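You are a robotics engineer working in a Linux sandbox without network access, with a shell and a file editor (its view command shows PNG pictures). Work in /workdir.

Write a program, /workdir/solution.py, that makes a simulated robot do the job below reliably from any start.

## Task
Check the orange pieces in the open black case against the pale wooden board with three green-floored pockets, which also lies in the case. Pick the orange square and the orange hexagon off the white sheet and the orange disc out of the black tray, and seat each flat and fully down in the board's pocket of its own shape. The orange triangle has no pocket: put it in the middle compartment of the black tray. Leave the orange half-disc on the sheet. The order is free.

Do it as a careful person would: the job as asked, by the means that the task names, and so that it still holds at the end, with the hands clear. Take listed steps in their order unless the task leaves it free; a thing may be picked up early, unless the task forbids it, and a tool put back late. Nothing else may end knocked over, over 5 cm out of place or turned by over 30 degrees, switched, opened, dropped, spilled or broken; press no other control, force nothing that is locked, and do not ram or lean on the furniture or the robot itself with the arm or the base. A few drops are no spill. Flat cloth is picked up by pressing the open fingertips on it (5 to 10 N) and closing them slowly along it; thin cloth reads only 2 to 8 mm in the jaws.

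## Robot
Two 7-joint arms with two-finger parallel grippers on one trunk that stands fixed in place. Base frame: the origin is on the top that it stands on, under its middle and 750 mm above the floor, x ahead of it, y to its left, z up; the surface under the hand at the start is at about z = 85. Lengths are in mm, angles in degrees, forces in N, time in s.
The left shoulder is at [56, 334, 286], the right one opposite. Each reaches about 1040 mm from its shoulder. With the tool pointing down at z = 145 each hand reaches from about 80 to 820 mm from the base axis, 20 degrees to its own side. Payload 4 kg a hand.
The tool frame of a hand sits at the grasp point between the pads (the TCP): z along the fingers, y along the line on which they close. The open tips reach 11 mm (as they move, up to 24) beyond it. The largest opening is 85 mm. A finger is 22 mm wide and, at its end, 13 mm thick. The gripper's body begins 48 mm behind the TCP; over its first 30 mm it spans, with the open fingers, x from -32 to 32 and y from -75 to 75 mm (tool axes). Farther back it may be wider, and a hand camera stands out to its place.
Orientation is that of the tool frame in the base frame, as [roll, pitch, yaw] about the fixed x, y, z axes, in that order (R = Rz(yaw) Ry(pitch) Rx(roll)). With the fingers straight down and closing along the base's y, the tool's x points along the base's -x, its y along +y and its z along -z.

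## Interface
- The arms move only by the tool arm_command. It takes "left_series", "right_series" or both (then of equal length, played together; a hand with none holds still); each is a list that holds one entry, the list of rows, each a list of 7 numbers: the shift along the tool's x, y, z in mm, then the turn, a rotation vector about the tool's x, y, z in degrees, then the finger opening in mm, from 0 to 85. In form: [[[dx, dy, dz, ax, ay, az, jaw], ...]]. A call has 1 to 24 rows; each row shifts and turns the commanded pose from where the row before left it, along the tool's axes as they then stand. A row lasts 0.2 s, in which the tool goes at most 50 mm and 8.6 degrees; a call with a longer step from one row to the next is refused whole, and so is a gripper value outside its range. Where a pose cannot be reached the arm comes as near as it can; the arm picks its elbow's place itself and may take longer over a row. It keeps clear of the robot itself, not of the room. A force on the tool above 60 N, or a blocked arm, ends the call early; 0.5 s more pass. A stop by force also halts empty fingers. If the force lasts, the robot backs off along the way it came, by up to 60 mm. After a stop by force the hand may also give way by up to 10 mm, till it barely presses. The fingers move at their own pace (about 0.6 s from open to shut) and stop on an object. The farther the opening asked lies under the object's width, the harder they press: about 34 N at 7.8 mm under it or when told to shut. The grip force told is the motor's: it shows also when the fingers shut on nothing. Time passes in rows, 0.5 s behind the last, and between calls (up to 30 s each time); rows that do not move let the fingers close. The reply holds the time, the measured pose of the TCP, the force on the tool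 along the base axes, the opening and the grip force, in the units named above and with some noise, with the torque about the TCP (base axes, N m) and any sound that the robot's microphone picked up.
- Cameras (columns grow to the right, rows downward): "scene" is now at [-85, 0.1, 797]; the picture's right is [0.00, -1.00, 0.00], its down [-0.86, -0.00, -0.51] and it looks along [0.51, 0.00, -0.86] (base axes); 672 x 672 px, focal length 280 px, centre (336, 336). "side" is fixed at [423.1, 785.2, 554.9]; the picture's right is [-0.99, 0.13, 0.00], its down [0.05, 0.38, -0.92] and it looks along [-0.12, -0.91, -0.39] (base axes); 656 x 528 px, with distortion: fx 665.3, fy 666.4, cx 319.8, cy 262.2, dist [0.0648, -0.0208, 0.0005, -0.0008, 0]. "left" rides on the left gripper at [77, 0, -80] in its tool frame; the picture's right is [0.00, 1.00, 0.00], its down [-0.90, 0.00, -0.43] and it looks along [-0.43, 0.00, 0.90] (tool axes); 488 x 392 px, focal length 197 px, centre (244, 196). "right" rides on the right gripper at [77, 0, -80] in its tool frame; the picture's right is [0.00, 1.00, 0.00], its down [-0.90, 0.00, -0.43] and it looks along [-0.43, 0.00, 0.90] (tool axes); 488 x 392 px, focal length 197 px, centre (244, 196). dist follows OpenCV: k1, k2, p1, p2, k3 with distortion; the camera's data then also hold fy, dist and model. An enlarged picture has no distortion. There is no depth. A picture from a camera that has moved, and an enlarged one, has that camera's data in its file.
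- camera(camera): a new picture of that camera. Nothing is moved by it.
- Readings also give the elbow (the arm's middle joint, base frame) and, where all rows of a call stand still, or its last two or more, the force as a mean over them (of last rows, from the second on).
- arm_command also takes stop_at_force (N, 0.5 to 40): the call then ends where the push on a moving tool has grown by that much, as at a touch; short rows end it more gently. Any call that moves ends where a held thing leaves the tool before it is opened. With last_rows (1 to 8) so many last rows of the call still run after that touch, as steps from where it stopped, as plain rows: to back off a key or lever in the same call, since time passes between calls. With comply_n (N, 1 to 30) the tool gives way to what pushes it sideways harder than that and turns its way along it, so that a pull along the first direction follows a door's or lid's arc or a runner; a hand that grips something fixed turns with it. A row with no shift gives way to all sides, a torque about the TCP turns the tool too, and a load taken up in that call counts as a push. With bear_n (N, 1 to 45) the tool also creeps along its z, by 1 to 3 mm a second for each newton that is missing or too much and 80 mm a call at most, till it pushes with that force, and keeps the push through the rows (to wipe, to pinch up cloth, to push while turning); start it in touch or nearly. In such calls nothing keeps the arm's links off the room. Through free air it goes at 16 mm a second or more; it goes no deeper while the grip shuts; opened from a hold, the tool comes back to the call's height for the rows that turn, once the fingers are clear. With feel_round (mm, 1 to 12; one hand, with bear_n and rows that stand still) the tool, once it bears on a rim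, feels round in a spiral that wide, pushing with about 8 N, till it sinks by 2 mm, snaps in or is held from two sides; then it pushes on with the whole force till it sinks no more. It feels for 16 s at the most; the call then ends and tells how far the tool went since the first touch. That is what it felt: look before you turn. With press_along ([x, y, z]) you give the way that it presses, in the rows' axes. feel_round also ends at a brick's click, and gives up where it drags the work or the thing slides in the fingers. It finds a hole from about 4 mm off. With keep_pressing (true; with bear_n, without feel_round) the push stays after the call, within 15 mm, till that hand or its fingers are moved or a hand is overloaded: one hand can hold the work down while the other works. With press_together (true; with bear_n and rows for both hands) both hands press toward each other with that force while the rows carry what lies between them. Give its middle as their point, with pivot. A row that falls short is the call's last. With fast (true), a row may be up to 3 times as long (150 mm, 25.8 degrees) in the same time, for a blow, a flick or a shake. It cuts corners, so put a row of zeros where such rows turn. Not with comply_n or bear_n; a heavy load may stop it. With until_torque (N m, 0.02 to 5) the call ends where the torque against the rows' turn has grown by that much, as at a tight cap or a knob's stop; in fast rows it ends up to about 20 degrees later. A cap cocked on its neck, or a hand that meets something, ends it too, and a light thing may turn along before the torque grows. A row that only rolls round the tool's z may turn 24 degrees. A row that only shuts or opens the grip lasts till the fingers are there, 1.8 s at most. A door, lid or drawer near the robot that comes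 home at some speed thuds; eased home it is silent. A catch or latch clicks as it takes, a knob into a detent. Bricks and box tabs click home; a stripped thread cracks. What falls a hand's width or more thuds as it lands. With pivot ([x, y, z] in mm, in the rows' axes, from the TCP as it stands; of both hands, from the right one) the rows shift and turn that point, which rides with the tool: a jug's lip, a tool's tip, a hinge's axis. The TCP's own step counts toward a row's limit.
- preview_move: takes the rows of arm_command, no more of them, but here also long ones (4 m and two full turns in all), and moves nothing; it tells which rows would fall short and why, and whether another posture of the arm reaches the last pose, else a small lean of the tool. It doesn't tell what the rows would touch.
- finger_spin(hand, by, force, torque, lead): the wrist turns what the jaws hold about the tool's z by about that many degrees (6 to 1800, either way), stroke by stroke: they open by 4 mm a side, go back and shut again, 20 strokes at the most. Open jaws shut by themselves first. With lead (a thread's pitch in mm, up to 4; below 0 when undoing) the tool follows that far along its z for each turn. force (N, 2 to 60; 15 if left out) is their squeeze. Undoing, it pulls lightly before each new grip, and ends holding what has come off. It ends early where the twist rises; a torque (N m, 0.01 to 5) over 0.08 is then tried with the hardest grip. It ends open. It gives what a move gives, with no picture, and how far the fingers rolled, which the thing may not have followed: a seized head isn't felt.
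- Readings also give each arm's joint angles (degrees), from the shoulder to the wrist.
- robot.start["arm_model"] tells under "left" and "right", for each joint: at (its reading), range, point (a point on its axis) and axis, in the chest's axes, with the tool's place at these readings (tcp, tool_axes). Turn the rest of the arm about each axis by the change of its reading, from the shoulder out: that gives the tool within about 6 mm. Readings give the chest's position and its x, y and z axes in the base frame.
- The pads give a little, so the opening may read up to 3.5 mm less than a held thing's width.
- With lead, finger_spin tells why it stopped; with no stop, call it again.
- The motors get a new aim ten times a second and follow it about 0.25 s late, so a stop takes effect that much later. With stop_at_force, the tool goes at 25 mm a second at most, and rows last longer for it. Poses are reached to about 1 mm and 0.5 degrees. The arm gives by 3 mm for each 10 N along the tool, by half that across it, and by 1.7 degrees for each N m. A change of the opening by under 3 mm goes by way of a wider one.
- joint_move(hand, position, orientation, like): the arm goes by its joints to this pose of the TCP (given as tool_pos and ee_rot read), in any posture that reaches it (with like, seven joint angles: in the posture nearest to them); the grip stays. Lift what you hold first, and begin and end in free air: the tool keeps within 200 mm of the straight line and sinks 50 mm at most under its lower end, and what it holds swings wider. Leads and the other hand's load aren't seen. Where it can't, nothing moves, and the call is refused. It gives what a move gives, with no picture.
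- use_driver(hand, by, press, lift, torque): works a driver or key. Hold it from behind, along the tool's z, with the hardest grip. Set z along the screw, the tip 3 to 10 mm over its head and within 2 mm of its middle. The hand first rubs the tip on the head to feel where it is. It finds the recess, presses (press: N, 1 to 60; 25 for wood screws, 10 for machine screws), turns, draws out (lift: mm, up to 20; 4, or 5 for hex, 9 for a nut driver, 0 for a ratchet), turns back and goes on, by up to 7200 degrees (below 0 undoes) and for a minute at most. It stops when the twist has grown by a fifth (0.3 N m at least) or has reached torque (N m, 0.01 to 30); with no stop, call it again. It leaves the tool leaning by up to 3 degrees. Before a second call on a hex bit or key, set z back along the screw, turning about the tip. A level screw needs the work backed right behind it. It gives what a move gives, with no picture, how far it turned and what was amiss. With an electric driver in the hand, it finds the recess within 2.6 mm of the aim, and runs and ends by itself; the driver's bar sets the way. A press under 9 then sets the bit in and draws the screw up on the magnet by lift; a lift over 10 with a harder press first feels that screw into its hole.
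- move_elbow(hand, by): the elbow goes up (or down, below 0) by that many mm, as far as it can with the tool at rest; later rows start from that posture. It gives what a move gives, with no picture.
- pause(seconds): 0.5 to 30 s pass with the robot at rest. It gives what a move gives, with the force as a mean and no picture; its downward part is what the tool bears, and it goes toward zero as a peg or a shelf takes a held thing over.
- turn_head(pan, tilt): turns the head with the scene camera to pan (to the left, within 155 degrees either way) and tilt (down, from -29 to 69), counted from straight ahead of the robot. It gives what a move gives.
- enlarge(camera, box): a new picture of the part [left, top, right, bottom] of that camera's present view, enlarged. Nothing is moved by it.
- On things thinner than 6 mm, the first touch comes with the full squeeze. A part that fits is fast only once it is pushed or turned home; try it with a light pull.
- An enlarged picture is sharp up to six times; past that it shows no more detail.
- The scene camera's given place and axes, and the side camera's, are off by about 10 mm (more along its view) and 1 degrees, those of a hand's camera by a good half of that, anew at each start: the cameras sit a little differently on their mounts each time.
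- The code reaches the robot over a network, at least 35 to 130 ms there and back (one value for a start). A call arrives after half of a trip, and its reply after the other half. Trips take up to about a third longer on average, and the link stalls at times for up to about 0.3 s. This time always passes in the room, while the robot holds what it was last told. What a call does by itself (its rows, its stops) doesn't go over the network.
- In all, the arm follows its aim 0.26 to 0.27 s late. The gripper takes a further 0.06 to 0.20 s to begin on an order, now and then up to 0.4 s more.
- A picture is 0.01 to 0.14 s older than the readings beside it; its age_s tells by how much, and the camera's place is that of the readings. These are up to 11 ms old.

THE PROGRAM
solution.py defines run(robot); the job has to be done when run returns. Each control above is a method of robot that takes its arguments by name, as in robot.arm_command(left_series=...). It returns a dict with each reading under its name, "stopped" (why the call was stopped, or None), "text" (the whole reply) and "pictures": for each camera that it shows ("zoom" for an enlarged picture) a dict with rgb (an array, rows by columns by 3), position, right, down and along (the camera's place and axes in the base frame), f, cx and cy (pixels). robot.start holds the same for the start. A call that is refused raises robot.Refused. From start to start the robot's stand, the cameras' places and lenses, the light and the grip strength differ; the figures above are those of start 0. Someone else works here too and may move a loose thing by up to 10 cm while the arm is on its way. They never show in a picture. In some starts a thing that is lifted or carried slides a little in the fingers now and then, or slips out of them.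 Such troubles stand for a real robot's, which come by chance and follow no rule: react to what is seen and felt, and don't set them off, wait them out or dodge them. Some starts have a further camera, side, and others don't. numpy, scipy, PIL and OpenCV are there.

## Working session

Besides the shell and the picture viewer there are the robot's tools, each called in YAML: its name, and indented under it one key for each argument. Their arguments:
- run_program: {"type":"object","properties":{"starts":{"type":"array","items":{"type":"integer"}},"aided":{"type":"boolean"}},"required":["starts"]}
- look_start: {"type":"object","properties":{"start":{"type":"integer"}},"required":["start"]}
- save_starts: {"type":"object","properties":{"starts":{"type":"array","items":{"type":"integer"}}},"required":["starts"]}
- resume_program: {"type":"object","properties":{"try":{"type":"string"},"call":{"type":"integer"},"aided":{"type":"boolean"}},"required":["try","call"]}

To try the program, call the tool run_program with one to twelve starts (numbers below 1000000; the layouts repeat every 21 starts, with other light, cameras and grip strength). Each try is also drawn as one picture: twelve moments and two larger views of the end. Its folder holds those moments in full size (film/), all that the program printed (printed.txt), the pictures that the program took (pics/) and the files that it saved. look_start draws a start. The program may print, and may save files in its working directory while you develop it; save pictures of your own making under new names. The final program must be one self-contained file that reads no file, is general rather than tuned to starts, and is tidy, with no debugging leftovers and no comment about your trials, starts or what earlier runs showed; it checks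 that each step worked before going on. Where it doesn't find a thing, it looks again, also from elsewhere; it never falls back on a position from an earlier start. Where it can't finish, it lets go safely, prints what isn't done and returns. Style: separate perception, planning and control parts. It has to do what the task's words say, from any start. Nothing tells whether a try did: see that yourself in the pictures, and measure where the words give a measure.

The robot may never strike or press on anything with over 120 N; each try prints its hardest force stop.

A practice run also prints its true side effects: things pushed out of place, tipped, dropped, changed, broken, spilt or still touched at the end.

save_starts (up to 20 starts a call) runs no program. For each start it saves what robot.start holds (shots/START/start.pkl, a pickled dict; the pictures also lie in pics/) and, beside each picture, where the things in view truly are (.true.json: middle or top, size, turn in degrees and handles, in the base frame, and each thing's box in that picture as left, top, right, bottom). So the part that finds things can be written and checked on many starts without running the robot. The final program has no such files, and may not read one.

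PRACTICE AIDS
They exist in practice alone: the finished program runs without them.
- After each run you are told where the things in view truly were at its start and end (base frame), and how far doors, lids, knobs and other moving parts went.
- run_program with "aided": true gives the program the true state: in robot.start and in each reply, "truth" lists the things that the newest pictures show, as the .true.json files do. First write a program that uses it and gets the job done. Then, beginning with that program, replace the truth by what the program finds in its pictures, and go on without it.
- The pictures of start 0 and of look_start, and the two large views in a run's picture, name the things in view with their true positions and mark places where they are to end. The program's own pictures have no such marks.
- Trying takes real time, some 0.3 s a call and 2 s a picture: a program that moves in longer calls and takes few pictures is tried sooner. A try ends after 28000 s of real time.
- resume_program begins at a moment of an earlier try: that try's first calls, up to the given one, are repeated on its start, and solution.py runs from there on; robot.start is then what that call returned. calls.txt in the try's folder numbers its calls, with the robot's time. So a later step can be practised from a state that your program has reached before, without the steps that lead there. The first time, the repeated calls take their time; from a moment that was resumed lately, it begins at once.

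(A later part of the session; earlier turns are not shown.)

```bash
cd /workdir && cat src/c_planning.py
```

```text
# ==================================================================================================
# Planning
# ==================================================================================================

class Trouble(Exception):
    """A step did not work out; the job looks again and decides anew."""


class NoWay(Trouble):
    """No clear way to an aim was found."""


@dataclass(frozen=True)
class Aim:
    """A pose of the tool. `heading` is where its camera side faces; with a positive `lean` the
    wrist leans to that side. The fingers close along a level line."""
    at: np.ndarray
    heading: float
    lean: float = 0.0

    @classmethod
    def of(cls, pose):
        heading = np.degrees(np.arctan2(pose.axes[0, 1], -pose.axes[1, 1]))
        return cls(pose.at, 280 + wrap(heading - 280), -np.degrees(np.arcsin(pose.axes[2, 0])))

    @property
    def pose(self):
        axes = rotation(UP * self.heading) @ np.diag([1, -1, -1]) @ rotation((0, -self.lean, 0))
        return Pose(self.at, axes)

    def shifted(self, by):
        return replace(self, at=self.at + by)

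    def at_height(self, z):
        return replace(self, at=np.array([*self.at[:2], z]))

    def towards(self, other, share):
        return Aim(self.at + (other.at - self.at) * share,
                   self.heading + (other.heading - self.heading) * share,
                   self.lean + (other.lean - self.lean) * share)

    def steps_to(self, other, shift, turn):
        """Even steps to the other aim, none longer than `shift` or turning more than `turn`."""
        count = max(np.linalg.norm(other.at - self.at) / shift,
                    np.hypot(other.heading - self.heading, other.lean - self.lean) / turn)
        return [self.towards(other, share) for share in np.linspace(0, 1, int(count) + 2)[1:]]


class Arm:
    """An arm's kinematics, and its links as balls."""
    SHOULDER, ELBOW, WRIST = 1, 3, 5

    def __init__(self, start, hand):
        model = start["arm_model"][hand]
        chest = Pose(start["chest position"], np.transpose(start["chest axes"]))
        self.zero = np.array(model["at"])
        self.range = np.array(model["range"])
        self.points = chest.place(model["point"])
        axes = np.array(model["axis"]) @ chest.axes.T
        self.axes = axes / np.linalg.norm(axes, axis=1, keepdims=True)
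        self.tool = chest @ Pose(model["tcp"], np.transpose(model["tool_axes"]))

    def frames(self, joints):
        """The tool's pose, and a point and the axis of each joint."""
        turned, shift, points, axes = np.eye(3), np.zeros(3), [], []
        for point, axis, angle in zip(self.points, self.axes, joints - self.zero):
            points.append(turned @ point + shift)
            axes.append(turned @ axis)
            turned = turned @ rotation(axis * angle)
            shift = points[-1] - turned @ point
        return Pose(shift, turned) @ self.tool, np.array(points), np.array(axes)

    def _swivel(self, points):
        """How far the elbow is swung from straight up to the left, and which way it swings on."""
        line = points[self.WRIST] - points[self.SHOULDER]
        line /= np.linalg.norm(line)
        left = np.cross(UP, line)
        left /= np.linalg.norm(left)
        elbow = points[self.ELBOW] - points[self.SHOULDER]
        swing = np.cross(elbow, line)
        return np.degrees(np.arctan2(elbow @ left, elbow @ np.cross(line, left))), swing / (swing @ swing)

    def swivel(self, joints):
        return self._swivel(self.frames(joints)[1])[0]

    def solve(self, joints, target, swivel=None, rounds=2):
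        """The nearest joint angles that reach a nearby pose, if given with this swing of the elbow."""
        for _ in range(rounds):
            tool, points, axes = self.frames(joints)
            jacobian = np.r_[np.cross(axes, tool.at - points).T / 300, axes.T]
            error = np.r_[(target.at - tool.at) / 300, cv2.Rodrigues(target.axes @ tool.axes.T)[0][:, 0]]
            if swivel is not None:
                angle, swing = self._swivel(points)
                row = np.cross(axes, points[self.ELBOW] - points) @ swing * (np.arange(7) < self.ELBOW)
                jacobian, error = np.r_[jacobian, [row]], np.r_[error, np.radians(swivel - angle)]
            damped = jacobian @ jacobian.T + 1e-5 * np.eye(len(error))
            joints = joints + np.clip(np.degrees(jacobian.T @ np.linalg.solve(damped, error)), -25, 25)
        return joints

    def follow(self, joints, aims, swivel=None):
        """The postures that the arm takes as the tool passes through the aims."""
        postures = []
        for aim in aims:
            joints = self.solve(joints, aim.pose, swivel)
            postures.append(joints)
        return postures

    def leeway(self, postures):
        """The least angle left to a joint's limit."""
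        return float(min(np.min(postures - self.range[:, 0]), np.min(self.range[:, 1] - postures)))

    def balls(self, postures):
        """The centres of the balls in each posture, and their radii."""
        shares, centres = np.linspace(0, 1, 9)[:, None], []
        for joints in postures:
            tool, points, _ = self.frames(joints)
            shoulder, elbow, wrist = points[[self.SHOULDER, self.ELBOW, self.WRIST]]
            centres.append(np.r_[(shoulder + elbow)[None] / 2, elbow + shares * (wrist - elbow),
                                 tool.place(HAND_BALLS[:, :3])])
        return np.array(centres), np.r_[60, 68, 60, 52, 48, 48, 48, 50, 55, 62, HAND_BALLS[:, 3]]


@dataclass
class Scene:
    """Where things were last seen."""
    sheet: Pose
    board: Pose = None
    tray: Pose = None
    pieces: dict = field(default_factory=dict)

    def solids(self, without=None):
        """Everything that the robot must keep clear of."""
        solids = [part.carried_by(self.sheet) for part in TALL_PARTS + LOW_PARTS]
        solids.append(Prism(self.sheet, SHEET, -SHEET_HEIGHT, 0))
        solids.append(Prism(self.sheet, CASE_INSIDE, -90, -SHEET_HEIGHT))
        solids.append(Prism(self.sheet, Outline.rectangle(3000, 3000), -200, -80))
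        if self.board:
            solids.append(Prism(self.board, BOARD, -BOARD_HEIGHT, 0))
        if self.tray:
            solids += [Prism(self.tray, wall, -TRAY_HEIGHT, 0) for wall in TRAY_WALLS]
        else:
            solids.append(Prism(self.sheet, BEHIND_SHEET, -3, TRAY_HEIGHT))
        return solids + [Prism(pose, kind.outline, -THICKNESS, 0)
                         for kind, pose in self.pieces.items() if kind != without]

    def surface(self, points, margin=0.0):
        """The height of the deck, the sheet, the board's top or the tray's floor under each point."""
        heights = np.full(np.shape(points)[:-1], self.sheet.at[2] - SHEET_HEIGHT)
        layers = (self.sheet, SHEET, 0), (self.tray, TRAY, TRAY_DEPTH), (self.board, BOARD, 0)
        for pose, outline, depth in layers:
            if pose:
                heights = np.where(outline.distance(pose.local(points)) < margin, pose.at[2] - depth, heights)
        return heights

    def in_case(self, point):
        return CASE_INSIDE.distance(self.sheet.local(point)) < 15

    def resting_height(self, point):
        """The height of the top of a piece that lies flat, and right down, at this point."""
        in_pocket = any(pocket.distance(self.board.local(point)) < 0 for pocket in POCKETS.values())
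        return float(self.surface(point)) + THICKNESS - POCKET_DEPTH * in_pocket

    def overlaps_another(self, kind):
        rim = self.pieces[kind].place(kind.outline.rim(4)[0])
        return any(other.outline.distance(pose.local(rim)).min() < 0
                   for other, pose in self.pieces.items() if other != kind)

    def overhang(self, kind, pose):
        """How far a piece reaches beyond the pocket or compartment that it belongs in."""
        frame, outline = (self.board, POCKETS[kind]) if kind.pocket else (self.tray, COMPARTMENTS[1])
        return float(outline.distance(frame.local(pose.place(kind.outline.ring()))).max())

    def in_place(self, kind):
        """Whether a piece was last seen where it belongs, and right down."""
        pose = self.pieces.get(kind)
        if pose is None:
            return False
        if not kind.pocket:
            return self.overhang(kind, pose) < 1.5 and pose.at[2] < self.tray.at[2] - 8 and pose.tilt < 30
        height = pose.at[2] - THICKNESS - (self.board.at[2] - POCKET_DEPTH)
        return self.overhang(kind, pose) < 0.7 and pose.tilt < 3 and height < 1.3

    def goal(self, kind):
        if kind.pocket:
            return Spot(self.board @ Pose((0, kind.pocket_y, 0)), kind.period)
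        return Spot(self.tray @ Pose(-UP * TRAY_DEPTH))


@dataclass
class Spot:
    """Where a piece is to be brought down. With a period, its turn has to match the pose's."""
    pose: Pose
    period: float = 0.0


def clearance(solids, points, radii=0.0, enough=60.0):
    """The least distance, up to `enough`, between the solids and one or more sets of points or balls."""
    points = points.reshape(-1, *points.shape[-2:])
    middles = points.mean(axis=1)
    extent = np.max(np.linalg.norm(points - middles[:, None], axis=2) + radii)
    for solid in solids:
        close = solid.distance(middles) - extent < enough
        if close.any():
            enough = min(enough, float(np.min(solid.distance(points[close]) - radii)))
    return enough


def nearby(solids, point, reach):
    return [solid for solid in solids if solid.distance(point) < reach]


@dataclass
class Load:
    """A piece in the hand: its pose in the tool's frame."""
    kind: Kind
    pose: Pose

    def points(self):
        corners = self.kind.outline.corners
        corners = np.r_[corners, (corners + np.roll(corners, 1, axis=0)) / 2][::1 + len(corners) // 12]
        return self.pose.place(np.c_[corners, np.full(len(corners), -THICKNESS)])


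@dataclass
class Grasp:
    """A way to take a piece. The fingers come down `offset` beside its middle, with `spare` room."""
    kind: Kind
    piece: Pose
    heading: float
    lean: float
    offset: float = 0.0
    spare: float = 10.0
    difficulty: float = 0.0

    def __post_init__(self):
        corners = self.piece.place(self.kind.outline.ring())
        along = (corners - self.piece.at) @ direction(self.heading - 90)
        self.width, self.middle = float(np.ptp(along)), (along.max() + along.min()) / 2
        self.opening = self.width + self.spare
        sides = along < along.min() + 1.5, along > along.max() - 1.5
        self.top = min(corners[side, 2].mean() for side in sides)

    def moved_to(self, piece):
        turn = wrap(piece.yaw - self.piece.yaw, self.kind.period) if self.kind.period else 0.0
        return replace(self, piece=piece, heading=self.heading + turn)

    def aim(self, level):
        """The tool's aim at which the shut fingertips reach down to this level."""
        lean = np.radians(self.lean)
        # Leaning pads hold with their low corner, so the piece's middle goes near that corner.
        inset = min(PAD_HALF_WIDTH, 1.5 / max(abs(np.tan(lean)), 1e-6))
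        hold = np.sign(lean) * (PAD_HALF_WIDTH - inset) * np.cos(lean) - tip_reach(self.width) * np.sin(lean)
        aside = direction(self.heading - 90) * (self.middle + self.offset)
        at = self.piece.at + aside - direction(self.heading) * hold
        return Aim(np.array([*at[:2], level + tip_depth(self.width, self.lean)]), self.heading, self.lean)


TIP_LIFT, RELEASE, SHUT = 0.8, 8.0, 2.0
STEEP, ON_EDGE = 35.0, 68.0  # tilts from which a piece is hard to take, and from which it is toppled
CRAMPED = 45.0  # the difficulty from which a piece is better slid to a freer place than taken
LEANS = (0, -10, 10, -15, 15, -20, 20, -25)
SWIVEL = 80.0
HEADINGS = (160.0, 375.0)
ARM_MARGIN, TIP_MARGIN, JOINT_MARGIN = 15.0, 3.0, 6.0
STATIONS = [(-20, 160), (140, 130), (-130, 140), (-175, 20), (-175, -70), (60, 200)]  # round the sheet
SEARCH_LIMIT = 150
LEAST_BEND = 5.0  # of the shoulder: when it is straight, two joints share an axis and their angles are loose
EASY_POSTURE = np.array([-30.0, 70.0, -95.0, 110.0, 70.0, 85.0, 95.0])


class Planner:
    """Chooses grasps and routes that keep the whole arm clear of the scene."""

    def __init__(self, arm, scene):
        self.arm = arm
        self.scene = scene

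    def rest(self):
        """An aim high over the bare deck beside the sheet, where the arm has room to turn."""
        return Aim(self.scene.sheet.place((-10, 190, 180)), 230, -12)

    def posture(self, aim):
        """The joint angles for an aim with the elbow swung out, or None if it is out of reach."""
        start = Aim.of(self.arm.frames(EASY_POSTURE)[0])
        joints = self.arm.follow(EASY_POSTURE, start.steps_to(aim, 90, 30) + [aim], SWIVEL)[-1]
        reached = np.linalg.norm(self.arm.frames(joints)[0].at - aim.at) < 1
        return joints if reached and self.arm.leeway(joints) > JOINT_MARGIN + 3 else None

    def arm_room(self, postures, solids):
        return clearance(solids, *self.arm.balls(postures))

    def aim_room(self, aim, solids):
        joints = self.posture(aim)
        return -np.inf if joints is None else self.arm_room([joints], solids)

    @staticmethod
    def _hand_points(gap, load):
        return np.r_[finger_points(gap), load.points()] if load else finger_points(gap)

    def hover(self, aim, gap, load=None, room=TIP_MARGIN + 3, without=None):
        """The lowest aim straight above this one at which fingers and load are clear of all."""
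        solids = nearby(self.scene.solids(without), aim.at, 130)
        points = aim.pose.place(self._hand_points(gap, load))
        rise = next((z for z in range(0, 120, 2) if clearance(solids, points + UP * z) >= room), 120)
        return aim.shifted(UP * rise)

    def viewpoints(self, point, views):
        """Aims with room from which the hand camera sees the point. A view is a heading, a lean
        and the point's place in the tool's frame."""
        solids = self.scene.solids()
        for heading, lean, in_tool in views:
            aim = Aim(point - Aim(np.zeros(3), heading, lean).pose.place(in_tool), heading, lean)
            if self.aim_room(aim, solids) > 2 * ARM_MARGIN:
                yield aim

    # ---- routes

    def route(self, joints, goal, gap, load=None, trail=()):
        """The stops of a clear way to the goal, if need be back by the trail of earlier stops.
        Before each leg the elbow is swung back out."""
        start, solids = Aim.of(self.arm.frames(joints)[0]), self.scene.solids()
        low = min(start.at[2], goal.at[2])
        places = [self.scene.sheet.place((x, y, 0)) for x, y in STATIONS]
        stations = [self._outwards(start), self._outwards(goal)] + [
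            replace(aim, at=place) for place in places for aim in (start, start.towards(goal, 0.5), goal)]
        stations = [aim.at_height(low) for aim in stations] + list(trail)
        available = min(self.arm_room([joints], solids), self.aim_room(goal, solids)) - 1
< truncated lines 330-373 >
...      for stop in stops:
            room, _, joints = self.leg(self.elbow_out(joints), stop, gap, load)
            if room < margin:
                return None, None
        return stops, joints

    def _outwards(self, aim):
        """The aim moved so that the wrist draws away from the ring light."""
        away = (aim.pose.place(-300 * UP) - self.scene.sheet.at) * [1, 1, 0]
        return aim.shifted(70 * away / np.linalg.norm(away))

    def leg(self, joints, goal, gap, load):
        """The best of a straight, a low and a high way: the arm's room, the corners, the end posture."""
        start = Aim.of(self.arm.frames(joints)[0])
        solids, points = self.scene.solids(), self._hand_points(gap, load)
        ends = clearance(solids, np.array([aim.pose.place(points) for aim in (start, goal)]))
        families = [[[goal]]] + [
            ([start.at_height(z), goal.at_height(z), goal] for z in np.arange(level, level + 80, 4))
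            for level in sorted((start.at[2], goal.at[2]))]
        best = (-np.inf, None, joints)
        for family in families:
            corners = next((corners for corners in family if self._tip_room(start, corners, points, solids)
                            >= min(TIP_MARGIN, ends - 0.5)), None)
            if corners and best[0] < ARM_MARGIN + 10:
                postures = np.array(self.arm.follow(joints, self._steps(start, corners, 20, 7)))
                if self.arm.leeway(postures) >= min(JOINT_MARGIN, self.arm.leeway(joints) - 1):
                    option = (self.arm_room(postures, solids), corners, postures[-1])
                    best = option if option[0] > best[0] + 1 else best
        return best

    @staticmethod
    def _steps(start, corners, shift, turn):
        return [step for a, b in zip([start, *corners], corners) for step in a.steps_to(b, shift, turn)]

    def _tip_room(self, start, corners, points, solids):
        swept = np.array([aim.pose.place(points) for aim in self._steps(start, corners, 10, 8)])
        return clearance(solids, swept, enough=TIP_MARGIN)

    def elbow_out(self, joints):
        """The posture with the elbow back at its usual swing, if that is worth doing and safe."""
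        tool, swivel, postures = self.arm.frames(joints)[0], self.arm.swivel(joints), [joints]
        if abs(swivel - SWIVEL) < 8:
            return joints
        for angle in np.linspace(swivel, SWIVEL, 7)[1:]:
            postures.append(self.arm.solve(postures[-1], tool, angle))
        solids = self.scene.solids()
        needed = min(ARM_MARGIN, self.arm_room([joints], solids) - 1)
        safe = self.arm_room(postures, solids) >= needed and self.arm.leeway(np.array(postures)) > 3
        return postures[-1] if safe else joints

    def elbow_change(self, joints):
        """By how much the elbow rises as it swings back out."""
        before, after = (self.arm.frames(q)[1][Arm.ELBOW, 2] for q in (joints, self.elbow_out(joints)))
        return float(after - before)

    def unfolding(self, joints):
        """Postures to pass through, joint by joint, from any start to the working posture."""
        high = self.posture(self.rest())
        if high is None:
            raise Trouble("the case is out of the arm's reach")

        def upright(turn):
            return np.array([turn, LEAST_BEND, turn, 97, 0, 78, high[6]])

        ways = [[high], [upright(joints[0]), high], [upright(joints[0]), upright(high[0]), high]]
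        solids, rooms = self.scene.solids(), []
        for way in ways:
            passed = np.vstack([np.linspace(a, b, 16) for a, b in zip([joints, *way], way)])
            strayed = np.ptp([self.arm.frames(q)[0].at for q in passed], axis=0).max()
            rooms.append(min(self.arm_room(passed, solids), 45) - max(strayed - 280, 0))
        if max(rooms) < min(ARM_MARGIN, self.arm_room([joints], solids) - 5):
            raise Trouble("no clear way to the working posture")
        return ways[int(np.argmax(rooms))]

    def parking(self, arm, joints):
        """The corners of a way that takes the idle right hand away from the case."""
        start = Aim.of(arm.frames(joints)[0])
        aside = min(start.at[1], self.scene.sheet.at[1] - 380)
        at = np.array([min(start.at[0], 500), aside, max(start.at[2], 380)])
        before, after = (np.arctan2(*(point - arm.points[0])[1::-1]) for point in (start.at, at))
        goal = Aim(at, start.heading + np.degrees(after - before), start.lean)
        solids = self.scene.solids()

        def crowding(way):
            centres, radii = arm.balls(arm.follow(joints, self._steps(start, way, 15, 7)))
            rooms = np.min([(solid.distance(centres) - radii).min(axis=1) for solid in solids], axis=0)
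            return np.exp(-rooms / 10).sum()

        escapes = [np.array(step) * 35 for step in itertools.product((0, 1, -1), (0, -1), (0, 1))]
        return min(([start.shifted(step), goal.shifted(step * [1, 0, 0])] for step in escapes), key=crowding)

    # ---- grasps and places

    def _standing_above(self, level, point, without):
        """The solids near a point that reach higher than the level."""
        return [solid for solid in nearby(self.scene.solids(without), point + UP * 25, 90)
                if solid.pose.place(solid.outline.ring(solid.high))[:, 2].max() > level + 0.5]

    @staticmethod
    def _finger_room(aim, gap, solids, closing_to=None):
        """How far the fingers stay from the solids as they come down to the aim, and close there."""
        points = aim.pose.place(finger_points(gap))
        closed = [aim.pose.place(tip_points(closing_to))] if closing_to else []
        return clearance(solids, np.vstack([points, points + UP * 14, *closed]), enough=10.0)

    def _crowding(self, aim, above, solids):
        """A cost that grows as the arm comes near things or its limits, at an aim and above it."""
        joints = self.posture(aim)
        if joints is None:
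            return np.inf
        room = self.arm_room([joints, self.arm.solve(joints, above.pose)], solids)
        if room < ARM_MARGIN / 2:
            return np.inf
        return max(30 - room, 0) / 2 + 4 * max(ARM_MARGIN - room, 0) + max(20 - self.arm.leeway(joints), 0)

    def floor(self, grasp):
        """The level to which the fingertips can come down beside the piece, but not below it."""
        level = grasp.top - THICKNESS
        tips = grasp.aim(level).pose.place(np.r_[tip_points(grasp.width), tip_points(grasp.opening)])
        return level + max(0.0, float(np.max(self.scene.surface(tips, 1.5) - tips[:, 2])))

    def _headings(self, kind, piece):
        """The headings at which the fingers close on two opposite sides or corners of a piece."""
        if piece.tilt > 18:
            first, turn = np.degrees(np.arctan2(piece.axes[1, 2], piece.axes[0, 2])), 180
        elif kind.period:
            first, turn = piece.yaw + 90, np.gcd(kind.period, 180)
        else:
            first, turn = self.scene.tray.yaw, 15
        return [h for h in np.arange(first - 720, first + 720, turn) if HEADINGS[0] <= h <= HEADINGS[1]]

    def _grasps(self, kind, piece):
        """Ways to take a piece, each with a cost for how little room and hold the fingers have."""
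        options, standing = [], {}
        for heading, lean in itertools.product(self._headings(kind, piece), LEANS):
            rated = []
            for spare, offset in [(10, 0), (7, 0), *itertools.product((7, 10), (-2, 2)), (6, -1), (6, 1)]:
                grasp = Grasp(kind, piece, heading, lean, offset, spare)
                floor = self.floor(grasp)
                if round(floor) not in standing:
                    standing[round(floor)] = self._standing_above(round(floor) + 1, piece.at, kind)
                room = self._finger_room(grasp.aim(floor), grasp.opening, standing[round(floor)], grasp.width)
                room, hold = min(room, spare / 2 - abs(offset) + 1), grasp.top - floor
                grasp.difficulty = (6 * max(6 - room, 0) + 60 * max(1 - room, 0)
                                    + (12 + abs(lean) / 2) * max(4.5 - hold, 0) + 200 * max(0.6 - hold, 0)
                                    + CRAMPED * (piece.tilt > STEEP))
                rated.append(grasp)
                if room >= 6 or room < -8:
                    break
            grasp = min(rated, key=lambda grasp: grasp.difficulty)
            slant = abs(piece.axes[:, 2] @ direction(heading - 90))
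            options.append((grasp.difficulty + 100 * slant + abs(lean) + abs(heading - 260) / 20, grasp))
        return sorted(options, key=lambda option: option[0])

    def choose_grasp(self, kind, failed):
        """The best grasp, preferably one with which the piece can go straight to its place, or None."""
        piece, solids, best = self.scene.pieces[kind], self.scene.solids(kind), (300.0, None)
        for cost, grasp in self._grasps(kind, piece) if piece.tilt < ON_EDGE else ():
            if cost >= best[0]:
                break
            aim = grasp.aim(self.floor(grasp) + TIP_LIFT)
            cost += sum(25 if abs(grasp.lean - earlier.lean) < 1 else 10 for earlier in failed
                        if abs(grasp.heading - earlier.heading) < 10)
            cost += self._crowding(aim, self.hover(aim, grasp.opening, room=10), solids)
            if cost < best[0]:
                load = Load(kind, aim.pose.inverse() @ piece)
                cost += min(self.placement(load, self.scene.goal(kind), aim.heading, grasp.width)[0], 90)
                best = min(best, (cost, grasp), key=lambda option: option[0])
        return best[1]

    def _room_at(self, point, kind):
        """How far it is from a point on a surface to the things that stand in the fingers' way.
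        Several things near it leave less room than the nearest one alone."""
        point = np.array([*point[:2], self.scene.surface(point)])
        distances = [solid.distance(point) for solid in self._standing_above(point[2] + 3, point, kind)]
        return float(-12 * np.log(np.exp(-np.array([50, *distances]) / 12).sum()))

    def _freeing_shift(self, kind, piece):
        """A level shift, clear of everything, after which a piece lies flat and with more room, or None."""
        rim = piece.place(kind.outline.rim(3)[0] - UP * (THICKNESS - 1))
        rim[:, 2] += np.clip(np.max(self.scene.surface(rim) - rim[:, 2]) + 0.5, 0, 1.5)  # errors of sight
        solids = nearby(self.scene.solids(kind), piece.at, 90)
        needed = [np.clip(solid.distance(rim).min() - 0.5, -0.9, 0) for solid in solids]
        best = (self._room_at(piece.at, kind) + 0.2 if piece.tilt < 3 else 0.0, None)
        for length, angle in itertools.product((5, 10, 15, 22, 30, 45), range(0, 360, 20)):
            shift = direction(angle) * length
            drops = rim[:, 2].min() - self.scene.surface(rim + shift)
            gain = self._room_at(piece.at + shift, kind) - length / 30
            if gain > best[0] and np.ptp(drops) < 0.5 and drops[0] < 10:
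                path = rim + shift * np.linspace(0.2, 1, 12)[:, None, None]
                if all(solid.distance(path).min() >= room for solid, room in zip(solids, needed)):
                    best = (gain, shift)
        return best[1]

    def choose_slide(self, kind):
        """An aim at which the shut fingertips press on a piece, and the shift that frees it, or None.
        A piece that stands on its edge is toppled to the side with more room."""
        piece, solids, best = self.scene.pieces[kind], self.scene.solids(kind), (np.inf, None)
        if piece.tilt > ON_EDGE:
            corners, normal = piece.place(kind.outline.ring(-THICKNESS / 2)), UP
            contact, facing = corners[corners[:, 2].argmax()], 25 * piece.axes[:, 2] * [1, 1, 0]
            shift = max(facing, -facing, key=lambda side: self._room_at(piece.at + side / 4, kind))
        else:
            contact, normal, shift = piece.at, piece.axes[:, 2], self._freeing_shift(kind, piece)
        if shift is None:
            return None
        near, onwards = nearby(solids, piece.at, 120), shift - normal * (shift @ normal)
        for lean, heading, ahead in itertools.product(LEANS, np.arange(180, HEADINGS[1], 30), (0, 5, 9)):
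            tips = Aim(np.zeros(3), heading, lean).pose.place(tip_points(SHUT))
            lowest = tips[tips @ normal < np.min(tips @ normal) + 1].mean(axis=0)
            aim = Aim(contact + ahead * onwards / np.linalg.norm(onwards) - lowest, heading, lean)
            ends = aim, aim.shifted(shift)
            room = min(self._finger_room(end, SHUT, near) for end in ends)
            cost = 10 * max(4 - room, 0) + abs(lean) + ahead + abs(heading - 260) / 20
            if room > 1 and cost < best[0]:
                cost += max(self._crowding(end, self.hover(end, SHUT, room=12), solids) for end in ends)
                best = min(best, (cost, (aim, shift)), key=lambda option: option[0])
        return best[1]

    @staticmethod
    def place_aim(load, spot, heading):
        """The aim near this heading that brings the load down on the spot, as level as can be."""
        normal = load.pose.axes[:, 2]
        lean = float(np.clip(np.degrees(np.arctan2(-normal[0], -normal[2])), -28, 28))
        if spot.period:
            held = Aim(np.zeros(3), heading, lean).pose @ load.pose
            heading += wrap(spot.pose.yaw - held.yaw, spot.period)
        tool = Aim(np.zeros(3), heading, lean).pose
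        middle = tool.place(load.pose.place(-UP * THICKNESS))
        return Aim(spot.pose.at - [*middle[:2], tool.place(load.points())[:, 2].min()], heading, lean)

    def placement(self, load, spot, heading, gap):
        """The best aim for bringing the load down on the spot, coming with this heading, and its cost."""
        solids, best = self.scene.solids(load.kind), (np.inf, None)
        standing = self._standing_above(spot.pose.at[2] + 1.5, spot.pose.at, load.kind)
        for option in np.arange(spot.pose.yaw - 360, 720, spot.period or 30):
            aim = self.place_aim(load, spot, option)
            if HEADINGS[0] <= aim.heading <= HEADINGS[1]:
                room = self._finger_room(aim, gap + RELEASE, standing, gap)
                cost = 4 * max(8 - room, 0) + 40 * max(1 - room, 0) + abs(aim.heading - heading) / 15
                if cost < best[0]:
                    cost += self._crowding(aim, self.hover(aim, gap, load, 10, load.kind), solids)
                    best = min(best, (cost, aim), key=lambda option: option[0])
        return best

    def free_spots(self, kind):
        """Spots on the sheet or the bare deck beside it for setting a piece down, the roomiest first."""
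        points = self.scene.sheet.place([(x, y, 0) for x in (-80, -40, 0, 40) for y in (-40, 0, 40, 80, 165)])
        points[:, 2] = self.scene.surface(points)
        rooms = [self._room_at(point, kind) for point in points]
        return [Spot(Pose(points[i])) for i in np.argsort(rooms)[::-1] if rooms[i] > 30]
```

```bash
cd /workdir && sed -n 325,378p src/c_planning.py; cat src/d_control.py
```

```text
        places = [self.scene.sheet.place((x, y, 0)) for x, y in STATIONS]
        stations = [self._outwards(start), self._outwards(goal)] + [
            replace(aim, at=place) for place in places for aim in (start, start.towards(goal, 0.5), goal)]
        stations = [aim.at_height(low) for aim in stations] + list(trail)
        available = min(self.arm_room([joints], solids), self.aim_room(goal, solids)) - 1
        for margin in ARM_MARGIN, ARM_MARGIN / 2:
            stops = self._search(joints, [goal, *stations], gap, load, min(margin, max(available, 0)))
            if stops:
                return stops
        raise NoWay("no clear way for the arm")

    def _search(self, joints, stations, gap, load, margin):
        """The shortest way to the first of the stations by way of the others, or None."""
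        def effort(a, b):
            return level_distance(a.at, b.at) + 2 * np.hypot(a.heading - b.heading, a.lean - b.lean)

        queue, order, closed, solids = [], itertools.count(), set(), self.scene.solids()

        def branch_out(spent, posture, stops):
            here = Aim.of(self.arm.frames(posture)[0])
            for index, station in enumerate(stations):
                cost = spent + effort(here, station) + 30
                guess = cost + effort(station, stations[0]) + 30 * bool(index)
                heapq.heappush(queue, (guess, next(order), cost, index, posture, stops))

        branch_out(0.0, joints, [])
        for _ in range(SEARCH_LIMIT):
            while queue and queue[0][3] in closed:
                heapq.heappop(queue)
            if not queue:
                break
            _, _, spent, index, posture, stops = heapq.heappop(queue)
            station = self.hover(stations[index], gap, load) if index else stations[0]
            if index and self.aim_room(station, solids) < margin:
                closed.add(index)
                continue
            more, posture = self._passage(posture, station, gap, load, margin)
            if more and not index:
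                return stops + more
            if more:
                closed.add(index)
                branch_out(spent, posture, stops + more)
        return None

    def _passage(self, joints, goal, gap, load, margin):
        """The stops of the direct way to the goal, if it is clear, and the posture at its end."""
        stops = Aim.of(self.arm.frames(joints)[0]).steps_to(goal, 240, 60)
        stops = [self.hover(aim, gap, load) for aim in stops[:-1]] + [goal]
        for stop in stops:
            room, _, joints = self.leg(self.elbow_out(joints), stop, gap, load)
            if room < margin:
                return None, None
        return stops, joints



# ==================================================================================================
# Control
# ==================================================================================================

OPEN, SQUEEZE = 85.0, 8.0
MAX_ROWS = 24
TOUCH_FORCE, DRAG_FORCE, GUARD_FORCE = 3.0, 4.0, 10.0


class Hand:
    """Moves one arm and keeps its latest readings."""

    def __init__(self, robot, name):
        self.robot = robot
        self.name = name
        self.reading = robot.start
        self.jaw = OPEN
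        self.squeezing = False

    @property
    def pose(self):
        axes = Rotation.from_euler("xyz", self.reading[f"{self.name}_ee_rot"], degrees=True).as_matrix()
        return Pose(self.reading[f"{self.name}_tool_pos"], axes)

    @property
    def aim(self):
        return Aim.of(self.pose)

    @property
    def joints(self):
        return np.array(self.reading[f"{self.name}_joint angles"])

    @property
    def gap(self):
        return self.reading[f"{self.name}_finger_gap"]

    @property
    def holding(self):
        return self.gap > self.jaw + 3

    def _call(self, control, **arguments):
        """Calls a control; gives the reason why it was stopped, if it was."""
        try:
            self.reading = getattr(self.robot, control)(**arguments)
        except self.robot.Refused as refusal:
            raise Trouble(f"{control} was refused: {refusal}") from refusal
        return self.reading["stopped"]

    def _play(self, poses, **options):
        """Takes the tool from where it is through the poses, one row each."""
        steps = [a.inverse() @ b for a, b in zip([self.pose, *poses], poses)]
        rows = [[*map(float, step.at), *map(float, rotation_vector(step.axes)), float(self.jaw)]
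                for step in steps]
        for first in range(0, len(rows), MAX_ROWS):
            series = {f"{self.name}_series": [rows[first:first + MAX_ROWS]]}
            stopped = self._call("arm_command", **series, **options)
            if stopped:
                return stopped
        return None

    def follow(self, corners, pace=25.0, **options):
        """Goes along straight lines from corner to corner, easing in and out of each."""
        aims = []
        for a, b in zip([self.aim, *corners], corners):
            count = len(a.steps_to(b, pace, 5.0))
            ramp = np.minimum(np.arange(count + 2), np.arange(count + 2)[::-1]).clip(max=1) + 1.0
            if np.linalg.norm(b.at - a.at) + abs(b.heading - a.heading) + abs(b.lean - a.lean) > 0.1:
                aims += [a.towards(b, share) for share in np.cumsum(ramp) / ramp.sum()]
        stopped = self._play([aim.pose for aim in aims + corners[-1:]], **options)
        if stopped:
            raise Trouble(f"the {self.name} arm was stopped: {stopped}")
        if np.linalg.norm(self.pose.at - corners[-1].at) > 8:
            raise Trouble(f"the {self.name} arm fell short of its aim")

    def shift(self, by, pace=4.0, wait=0, **options):
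        """Shifts the tool without turning it, after `wait` still rows; gives the reason of any stop."""
        start, count = self.pose, int(np.linalg.norm(by) / pace) + 1
        shares = [0] * wait + list(np.linspace(0, 1, count + 1)[1:])
        return self._play([Pose(start.at + by * share, start.axes) for share in shares], **options)

    def miss(self, aim):
        """How far the fingertips would have to shift to be where the aim puts them."""
        tip = UP * tip_reach(self.gap)
        return aim.pose.place(tip) - self.pose.place(tip)

    def settle(self, aim, tolerance):
        """Comes down on an aim until the fingertips are within the tolerance of it sideways."""
        self.follow([aim], 6.0, stop_at_force=GUARD_FORCE)
        for _ in range(8):
            miss = self.miss(aim)
            if np.hypot(*miss[:2]) < tolerance:
                return
            self.shift(miss)

    def touch_down(self, depth):
        """Lowers the tool until it touches; gives whether it did within this depth."""
        return bool(self.shift(-UP * depth, 1.5, stop_at_force=TOUCH_FORCE))

    def drag(self, by):
        """Shifts the tool while it presses lightly on what it touches, and eases off again."""
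        self.shift(by, 3.0, wait=5, bear_n=DRAG_FORCE, stop_at_force=GUARD_FORCE)
        self.shift(UP * 3)

    def grip(self, jaw):
        self.jaw, self.squeezing = float(np.clip(jaw, 0, OPEN)), False
        self._play([self.pose])

    def squeeze(self, width):
        """Closes the fingers firmly on a thing of this width; gives whether they hold it."""
        self.grip(width - SQUEEZE)
        self.squeezing = True
        return self.holding and self.gap < width + 3

    def raise_elbow(self, by):
        if self._call("move_elbow", hand=self.name, by=by):
            raise Trouble("the elbow was stopped")

    def take_posture(self, arm, goal):
        """Goes to a posture in stages, all joints turning evenly."""
        start = self.joints
        for joints in np.linspace(start, goal, int(np.abs(goal - start).max() / 45) + 2)[1:]:
            bend = joints[Arm.SHOULDER]
            joints[Arm.SHOULDER] = np.copysign(max(abs(bend), LEAST_BEND), bend)
            tool = arm.frames(joints)[0]
            angles = Rotation.from_matrix(tool.axes).as_euler("xyz", degrees=True)
            stopped = self._call("joint_move", hand=self.name, position=tool.at.tolist(),
                                 orientation=angles.tolist(), like=joints.tolist())
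            if stopped or np.abs(self.joints - joints).max() > 30:
                raise Trouble(f"the arm did not reach its posture ({stopped or 'it took another'})")
```

```bash
cd /workdir && cat src/e_job.py
```

```text
# ==================================================================================================
# The job
# ==================================================================================================

# A view: the tool's heading and lean, and where in the tool's frame the thing looked at lies.
CALIBRATION_VIEWS = [(180, 0, (15, -50, 85)), (180, 12, (25, -20, 95)), (235, -26, (30, -30, 100)),
                     (270, 0, (35, -45, 100)), (270, -20, (35, 45, 105)), (300, -8, (30, -35, 90)),
                     (335, 0, (25, 35, 90)), (345, -8, (25, -25, 95))]
SURVEY_VIEWS = [(heading, lean, (25, 0, 130)) for lean in (-20, -10, 0)
                for heading in (270, 240, 300, 210, 330, 180)]
CLOSE_VIEWS = [(heading, lean, (25, aside, 85)) for heading in (270, 240, 300, 210, 330, 180, 355)
               for lean in (-20, 10, -5, -30) for aside in (-45, 45)]
HEAD_VIEWS = [(0, 55), (30, 55), (-30, 55), (0, 35), (60, 50), (-60, 50)]
SEARCH_AREAS = [(-100, 220), (100, 200), (-100, -90), (100, -80), (-250, 40)]  # from the sheet
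FRUITLESS_ROUNDS, TRIES_PER_PIECE = 5, 12
BOARD_SUPPORT = 0.36  # low, as the hand can hide most of the pockets


class Job:
    """Looks, plans and moves until every piece is seen in its place."""

    def __init__(self, robot):
        self.robot = robot
        self.hand, self.idle_hand = Hand(robot, "left"), Hand(robot, "right")
        self.arm = Arm(robot.start, "left")
        self.cameras = Cameras(robot, self.hand.pose)
        self.scene = self.planner = self.load = None
        self.ready = self.calibrated = False
        self.trail = []
        self.tries = {kind: 0 for kind in TO_MOVE}
        self.grasps = {kind: [] for kind in TO_MOVE}

    # ---- moving

    def swing_elbow_out(self):
        change = self.planner.elbow_change(self.hand.joints)
        if change:
            self.hand.raise_elbow(change)

    def travel(self, goal):
        hand = self.hand
        for stop in self.planner.route(hand.joints, goal, hand.gap, self.load, self.trail[-2:]):
            self.trail.append(hand.aim)
            self.swing_elbow_out()
            _, corners, _ = self.planner.leg(hand.joints, stop, hand.gap, self.load)
            if not corners:
                raise NoWay("no clear way for the hand")
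            hand.follow(corners)

    def try_travel(self, goal):
        """Travels if there is a way; gives whether there was."""
        try:
            self.travel(goal)
        except NoWay:
            return False
        return True

    def rise(self, room):
        """Draws the hand straight up until fingers and load are this far from everything."""
        above = self.planner.hover(self.hand.aim, self.hand.gap, self.load, room)
        if above.at[2] > self.hand.pose.at[2] + 1:
            self.hand.follow([above], 8.0)

    # ---- looking

    def picture(self, pose, outline, margin):
        shot = self.cameras.hand_shot(self.hand.pose, pose.place(outline.frame(margin)))
        return self.cameras.corrected(shot, self.hand.pose, self.hand.gap)

    def pictures_of(self, pose, outline, margin, views, count):
        """Pictures of a place from viewpoints well apart, each taken when it is asked for."""
        taken = []
        for aim in self.planner.viewpoints(pose.at, views):
            eye = (aim.pose @ self.cameras.in_tool).at
            if all(np.linalg.norm(eye - earlier) > 70 for earlier in taken) and self.try_travel(aim):
                if self.hand.jaw < OPEN:
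                    self.hand.grip(OPEN)
                taken.append(eye)
                yield self.picture(pose, outline, margin)
                if len(taken) == count:
                    return

    def find_case(self):
        for view in None, *HEAD_VIEWS:
            if view:
                self.robot.turn_head(pan=view[0], tilt=view[1])
            picture = self.cameras.scene()
            ahead = picture.seen_at_height(picture.camera.place(UP), DECK_Z + BOARD_HEIGHT)
            board = find_board(picture, ahead, 400)
            sheet = board and find_sheet(picture, board.at - UP * (BOARD_HEIGHT - SHEET_HEIGHT), 250)
            if sheet:
                return Scene(sheet, board)
        raise Trouble("the case with its board and sheet was not found")

    def update_sheet(self, picture):
        rough = find_sheet(picture, self.scene.sheet.at, 40)
        if rough:
            sheet, support = fit_face([picture], SHEET_FACE, rough, 8, 0.5, (12, 7, 4, 2))
            if support > 0.5:
                self.scene.sheet = Pose.level([*sheet.at[:2], rough.at[2]], sheet.yaw)
            note("sheet", sheet.at, sheet.yaw, support)

    def update_board(self, pictures):
        """Measures the board's pose, searching for it if it has been moved; gives whether it was seen."""
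        board, support = fit_face(pictures, BOARD_FACE, self.scene.board, 0.02)
        if support < BOARD_SUPPORT:
            rough = find_board(pictures[-1], self.scene.board.at, 130)
            if rough:
                board, support = fit_face(pictures[-1:], BOARD_FACE, rough, 0.02)
        note("board", board.at, board.yaw, support)
        if support >= BOARD_SUPPORT:
            self.scene.board = board
        return support >= BOARD_SUPPORT

    def find_board_from_head(self):
        self.scene.board = find_board(self.cameras.scene(), self.scene.board.at, 400) or self.scene.board

    def calibrate_camera(self):
        scene, shots, tools = self.scene, [], []
        for aim in self.planner.viewpoints(scene.board.at, CALIBRATION_VIEWS):
            if self.try_travel(aim):
                tools.append(self.hand.pose)
                shots.append(self.cameras.hand_shot(tools[-1], scene.board.place(BOARD.frame(15))))
        mount, board, supports = calibrate(shots, scene.board)
        note("cal", mount, board.at, board.yaw, np.array(supports))
        if sum(support > 0.6 for support in supports) < max(3, len(shots) - 1):
            self.find_board_from_head()
            raise Trouble("the hand camera's pictures of the board do not agree")
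        self.cameras.mount, self.cameras.offset = mount, reading_offset(shots, tools)
        scene.board = Pose.level(board.at - self.cameras.offset, board.yaw)
        scene.sheet.at[2] = scene.board.at[2] - BOARD_HEIGHT + SHEET_HEIGHT
        self.calibrated = True

    def get_ready(self):
        self.scene = self.find_case()
        self.planner = Planner(self.arm, self.scene)
        for posture in self.planner.unfolding(self.hand.joints):
            self.hand.take_posture(self.arm, posture)
        self.update_sheet(self.picture(self.scene.sheet, SHEET, 50))
        parking = self.planner.parking(Arm(self.robot.start, "right"), self.idle_hand.joints)
        self.idle_hand.follow(parking, 15.0)
        self.ready = True

    def update_tray(self):
        """Finds the tray behind the sheet; gives the pictures that this took."""
        scene, pictures = self.scene, []
        middle = Pose([*BEHIND_SHEET.corners.mean(axis=0), TRAY_HEIGHT - SHEET_HEIGHT])
        expected = scene.tray or scene.sheet @ middle
        for picture in self.pictures_of(expected, TRAY, 45, SURVEY_VIEWS, 3):
            pictures.append(picture)
            tray = find_tray(picture, expected, 60 if len(pictures) == 1 else 110)
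            if tray:
                scene.tray = tray
                note("tray", tray.at, tray.yaw)
                return pictures
        raise Trouble("the tray was not found")

    def survey(self):
        """Finds the board, the sheet, the tray and the pieces anew."""
        scene = self.scene
        pictures = list(self.pictures_of(scene.board, BOARD, 25, SURVEY_VIEWS, 2))
        if not pictures or not self.update_board(pictures):
            self.find_board_from_head()
            raise Trouble("the board was not seen where it was")
        pictures += self.pictures_of(scene.sheet, SHEET, 25, SURVEY_VIEWS, 1)
        self.update_sheet(pictures[-1])
        pictures += self.update_tray()
        middle = scene.sheet.place(UP * THICKNESS)
        scene.pieces, patches = find_pieces(pictures, middle, 290, scene.resting_height)
        note_pieces(scene)
        for kind, pose in list(scene.pieces.items()):
            if kind in TO_MOVE and (pose.tilt > FLAT or scene.overlaps_another(kind)):
                self.inspect(pose.at, [kind])
        self.look_for_missing(patches)

    def missing(self):
        return [kind for kind in TO_MOVE if kind not in self.scene.pieces]

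    def look_for_missing(self, patches):
        """Looks closely at unexplained orange patches, then over the rest of the case."""
        scene, seen = self.scene, []
        for place in None, *SEARCH_AREAS:
            if place and self.missing():
                area = scene.sheet @ Pose((*place, THICKNESS))
                patches = [middle for picture in self.pictures_of(area, SHEET, 60, SURVEY_VIEWS, 1)
                           for middle, _ in orange_patches(picture, area.at, 200)]
            for middle in filter(scene.in_case, patches):
                known = seen + [pose.at for pose in scene.pieces.values()]
                if self.missing() and all(level_distance(middle, other) > 18 for other in known):
                    seen.append(middle)
                    self.inspect(middle, self.missing())

    def inspect(self, point, kinds):
        """Looks closely, from several sides, for one of these pieces near a point."""
        pictures = list(self.pictures_of(Pose(point), SQUARE.outline, 25, CLOSE_VIEWS, 3))
        level = find_pieces(pictures, point, 50, self.scene.resting_height)[0]
        found = {kind: level[kind] for kind in kinds if kind in level}
        if not found:
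            others = {kind: pose for kind, pose in (self.scene.pieces | level).items() if kind not in kinds}
            fits = {kind: find_leaning_piece(pictures, kind, point, others) for kind in kinds}
            kind = max(fits, key=lambda kind: fits[kind][1])
            found = {kind: fits[kind][0]} if fits[kind][1] > 0.4 else {}
            note("leaning", kind.name, fits[kind][1])
        self.scene.pieces.update(found)
        note("inspected", point, len(pictures), [kind.name for kind in found])
        note_pieces(self.scene, found)

    def look_at(self, kind, pose, height, tilt):
        """A close look at a piece that should be at about this pose."""
        pose, support = refit_piece(self.picture(pose, kind.outline, 14), kind, pose, height, tilt)
        note("   look", kind.name, pose.at, pose.yaw, pose.tilt, support)
        if support < 0.55:
            raise Trouble(f"the {kind.name} is not where it was expected")
        return pose

    def look_at_load(self):
        load, tool = self.load, self.hand.pose
        if not self.hand.holding:
            raise Trouble(f"the {load.kind.name} is not in the hand")
        load.pose = tool.inverse() @ self.look_at(load.kind, tool @ load.pose, 0.7, 1.5)

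    # ---- taking and putting

    def slide(self, kind, aim, shift):
        """Presses the shut fingertips on a piece and draws it along."""
        hand = self.hand
        note("SLIDE", kind.name, aim.at, aim.heading, aim.lean, shift)
        hand.grip(SHUT)
        self.travel(self.planner.hover(aim, SHUT, room=10))
        self.swing_elbow_out()
        hand.settle(aim.shifted(UP * 5), 1.0)
        if not hand.touch_down(10):
            raise Trouble(f"the fingertips did not meet the {kind.name}")
        hand.drag(shift)
        hand.grip(SHUT + RELEASE)
        self.rise(15)

    def pick(self, grasp):
        hand, planner, kind = self.hand, self.planner, grasp.kind
        note("GRASP", kind.name, grasp.heading, grasp.lean, grasp.offset, grasp.spare, grasp.difficulty)
        self.grasps[kind].append(grasp)
        hand.grip(grasp.opening)
        self.travel(planner.hover(grasp.aim(planner.floor(grasp)), grasp.opening, room=10))
        self.swing_elbow_out()
        grasp = grasp.moved_to(self.look_at(kind, grasp.piece, 0.2, 0.2))
        floor = planner.floor(grasp)
        hand.settle(grasp.aim(floor + 4), 0.8)
        if hand.touch_down(8):
            note("   floor", floor, hand.pose.at[2] - tip_depth(hand.gap, hand.aim.lean), hand.miss(grasp.aim(floor)))
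            floor = hand.pose.at[2] - tip_depth(hand.gap, hand.aim.lean)
        if grasp.top - floor < 0.5:
            raise Trouble(f"the fingers did not get down beside the {kind.name}")
        level = floor + min(TIP_LIFT, (grasp.top - floor) / 5)
        hand.shift(UP * (grasp.aim(level).at[2] - hand.pose.at[2]))
        if not hand.squeeze(grasp.width):
            raise Trouble(f"the fingers did not get hold of the {kind.name}")
        note("   gap", hand.gap, grasp.width, hand.reading["left_force"], hand.miss(grasp.aim(level)))
        del self.scene.pieces[kind]
        self.load = Load(kind, hand.pose.inverse() @ grasp.piece)
        self.load.pose.at[1] = -grasp.middle
        self.rise(10)
        self.look_at_load()

    def bring_over(self, spot):
        """Carries the load to just above a spot; gives the aim for setting it down, or None."""
        hand, planner = self.hand, self.planner
        _, aim = planner.placement(self.load, spot, hand.aim.heading, hand.gap)
        if aim:
            self.travel(planner.hover(aim, hand.gap, self.load, 7))
            self.swing_elbow_out()
            self.look_at_load()
        return aim

    def let_go(self):
        """Opens the fingers a little and draws the hand up."""
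        self.scene.pieces[self.load.kind] = self.hand.pose @ self.load.pose
        self.load = None
        self.hand.grip(self.hand.gap + RELEASE)
        self.rise(12)

    def put(self):
        """Lowers the load into its pocket or compartment, and lets go once it is seen to be over it."""
        hand, scene, kind = self.hand, self.scene, self.load.kind
        planned = None
        for _ in range(6):
            aim = planned and self.planner.place_aim(self.load, scene.goal(kind), planned.heading)
            if not aim or np.linalg.norm(aim.at - planned.at) > 8 or abs(aim.lean - planned.lean) > 3:
                planned = self.bring_over(scene.goal(kind))
                if not planned:
                    break
                if kind.pocket and not self.update_board([self.picture(scene.board, BOARD, 0)]):
                    raise Trouble("the board is not where it was")
                continue
            if kind.pocket and (aim.pose @ self.load.pose).tilt > 9:
                break
            hand.settle(aim.shifted(UP * 3), 0.5 if kind.pocket else 1.5)
            touched = hand.touch_down(12)
            self.look_at_load()
            pose = hand.pose @ self.load.pose
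            note("   down", touched, hand.miss(aim), scene.overhang(kind, pose))
            if touched and scene.overhang(kind, pose) < -0.25 and hand.miss(aim)[2] > -7:
                self.let_go()
                resting = Pose.level([*pose.at[:2], scene.resting_height(pose.at)], pose.yaw)
                scene.pieces[kind] = self.look_at(kind, resting, 0.3, 0.2)
                if not scene.in_place(kind):
                    raise Trouble(f"the {kind.name} did not settle in its place")
                return
            self.rise(7)
        raise Trouble(f"the {kind.name} cannot be put in its place as it is held")

    def set_down(self):
        """Lays the load on a free spot or, failing that, on whatever is under it."""
        try:
            self.rise(7)
            for spot in self.planner.free_spots(self.load.kind):
                _, aim = self.planner.placement(self.load, spot, self.hand.aim.heading, self.hand.gap)
                if aim:
                    self.travel(self.planner.hover(aim, self.hand.gap, self.load, 7))
                    break
        except Trouble as trouble:
            print(f"While setting down: {trouble}.")
        if self.hand.holding:
            self.hand.touch_down(120)
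            self.let_go()

    def move(self, kind):
        """Brings a piece to its place, or only slides it free if the fingers can hardly get round it."""
        earlier = self.grasps[kind]
        slides = self.tries[kind] - len(earlier)
        self.tries[kind] += 1
        grasp = self.planner.choose_grasp(kind, earlier)
        if not grasp or (grasp.difficulty > CRAMPED - 5 * len(earlier) and slides < 2 * len(earlier) + 2):
            slide = self.planner.choose_slide(kind)
            if slide:
                self.slide(kind, *slide)
                return
        if not grasp:
            raise Trouble(f"there is no room to take the {kind.name}")
        self.pick(grasp)
        self.put()

    def recover(self):
        """Leaves the hand empty and clear of everything."""
        try:
            if self.load and self.hand.holding:
                self.set_down()
            self.load = None
            if self.hand.squeezing:
                self.hand.grip(self.hand.gap + RELEASE)
            if self.ready:
                self.rise(15)
        except Trouble as trouble:
            print(f"While getting clear: {trouble}.")

    def withdraw(self):
        try:
            if self.ready:
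                self.travel(self.planner.rest())
        except Trouble as trouble:
            print(f"While drawing back: {trouble}.")

    # ---- the whole

    def undone(self):
        return [kind for kind in TO_MOVE if not (self.scene and self.scene.in_place(kind))]

    def work_a_round(self):
        """Surveys the case and moves what is out of place; gives whether there was anything to move."""
        if not self.ready:
            self.get_ready()
        if not self.calibrated:
            self.calibrate_camera()
        self.survey()
        feasible = [kind for kind in self.undone()
                    if kind in self.scene.pieces and self.tries[kind] < TRIES_PER_PIECE]
        for kind in sorted(feasible, key=lambda kind: self.tries[kind] // 2):
            self.move(kind)
            if not self.scene.in_place(kind):
                break
        return bool(feasible)

    def work(self):
        """Works in rounds until a survey leaves nothing to move, or the rounds get nowhere."""
        fruitless = 0
        while fruitless < FRUITLESS_ROUNDS:
            tries = sum(self.tries.values())
            try:
                if not self.work_a_round():
                    return
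            except Trouble as trouble:
                print(f"Looking again: {trouble}.")
                self.recover()
            fruitless = 0 if sum(self.tries.values()) > tries else fruitless + 1

    def report(self):
        if self.undone():
            print("Not done: not seen in place:", ", ".join(kind.name for kind in self.undone()))
            return
        half_disc = self.scene.pieces.get(HALF_DISC)
        if half_disc and SHEET.distance(self.scene.sheet.local(half_disc.at)) < 0:
            print("Done: all four pieces are in place, and the half-disc is on the sheet.")
        else:
            print("All four pieces are in place, but the half-disc was not seen on the sheet.")


def note(*items):
    with np.printoptions(precision=1, suppress=True, linewidth=200):
        print(*(round(item, 2) if isinstance(item, float) else item for item in items))


def note_pieces(scene, kinds=None):
    for kind, pose in scene.pieces.items():
        if kinds is None or kind in kinds:
            note(" ", kind.name, pose.at, pose.yaw, pose.tilt, kind in TO_MOVE and scene.in_place(kind))


def run(robot):
    job = Job(robot)
    try:
        job.work()
    except (ArithmeticError, LookupError, ValueError, cv2.error) as error:
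        print(f"Stopping, as a computation failed: {error!r}.")
        job.recover()
    job.withdraw()
    job.report()
```

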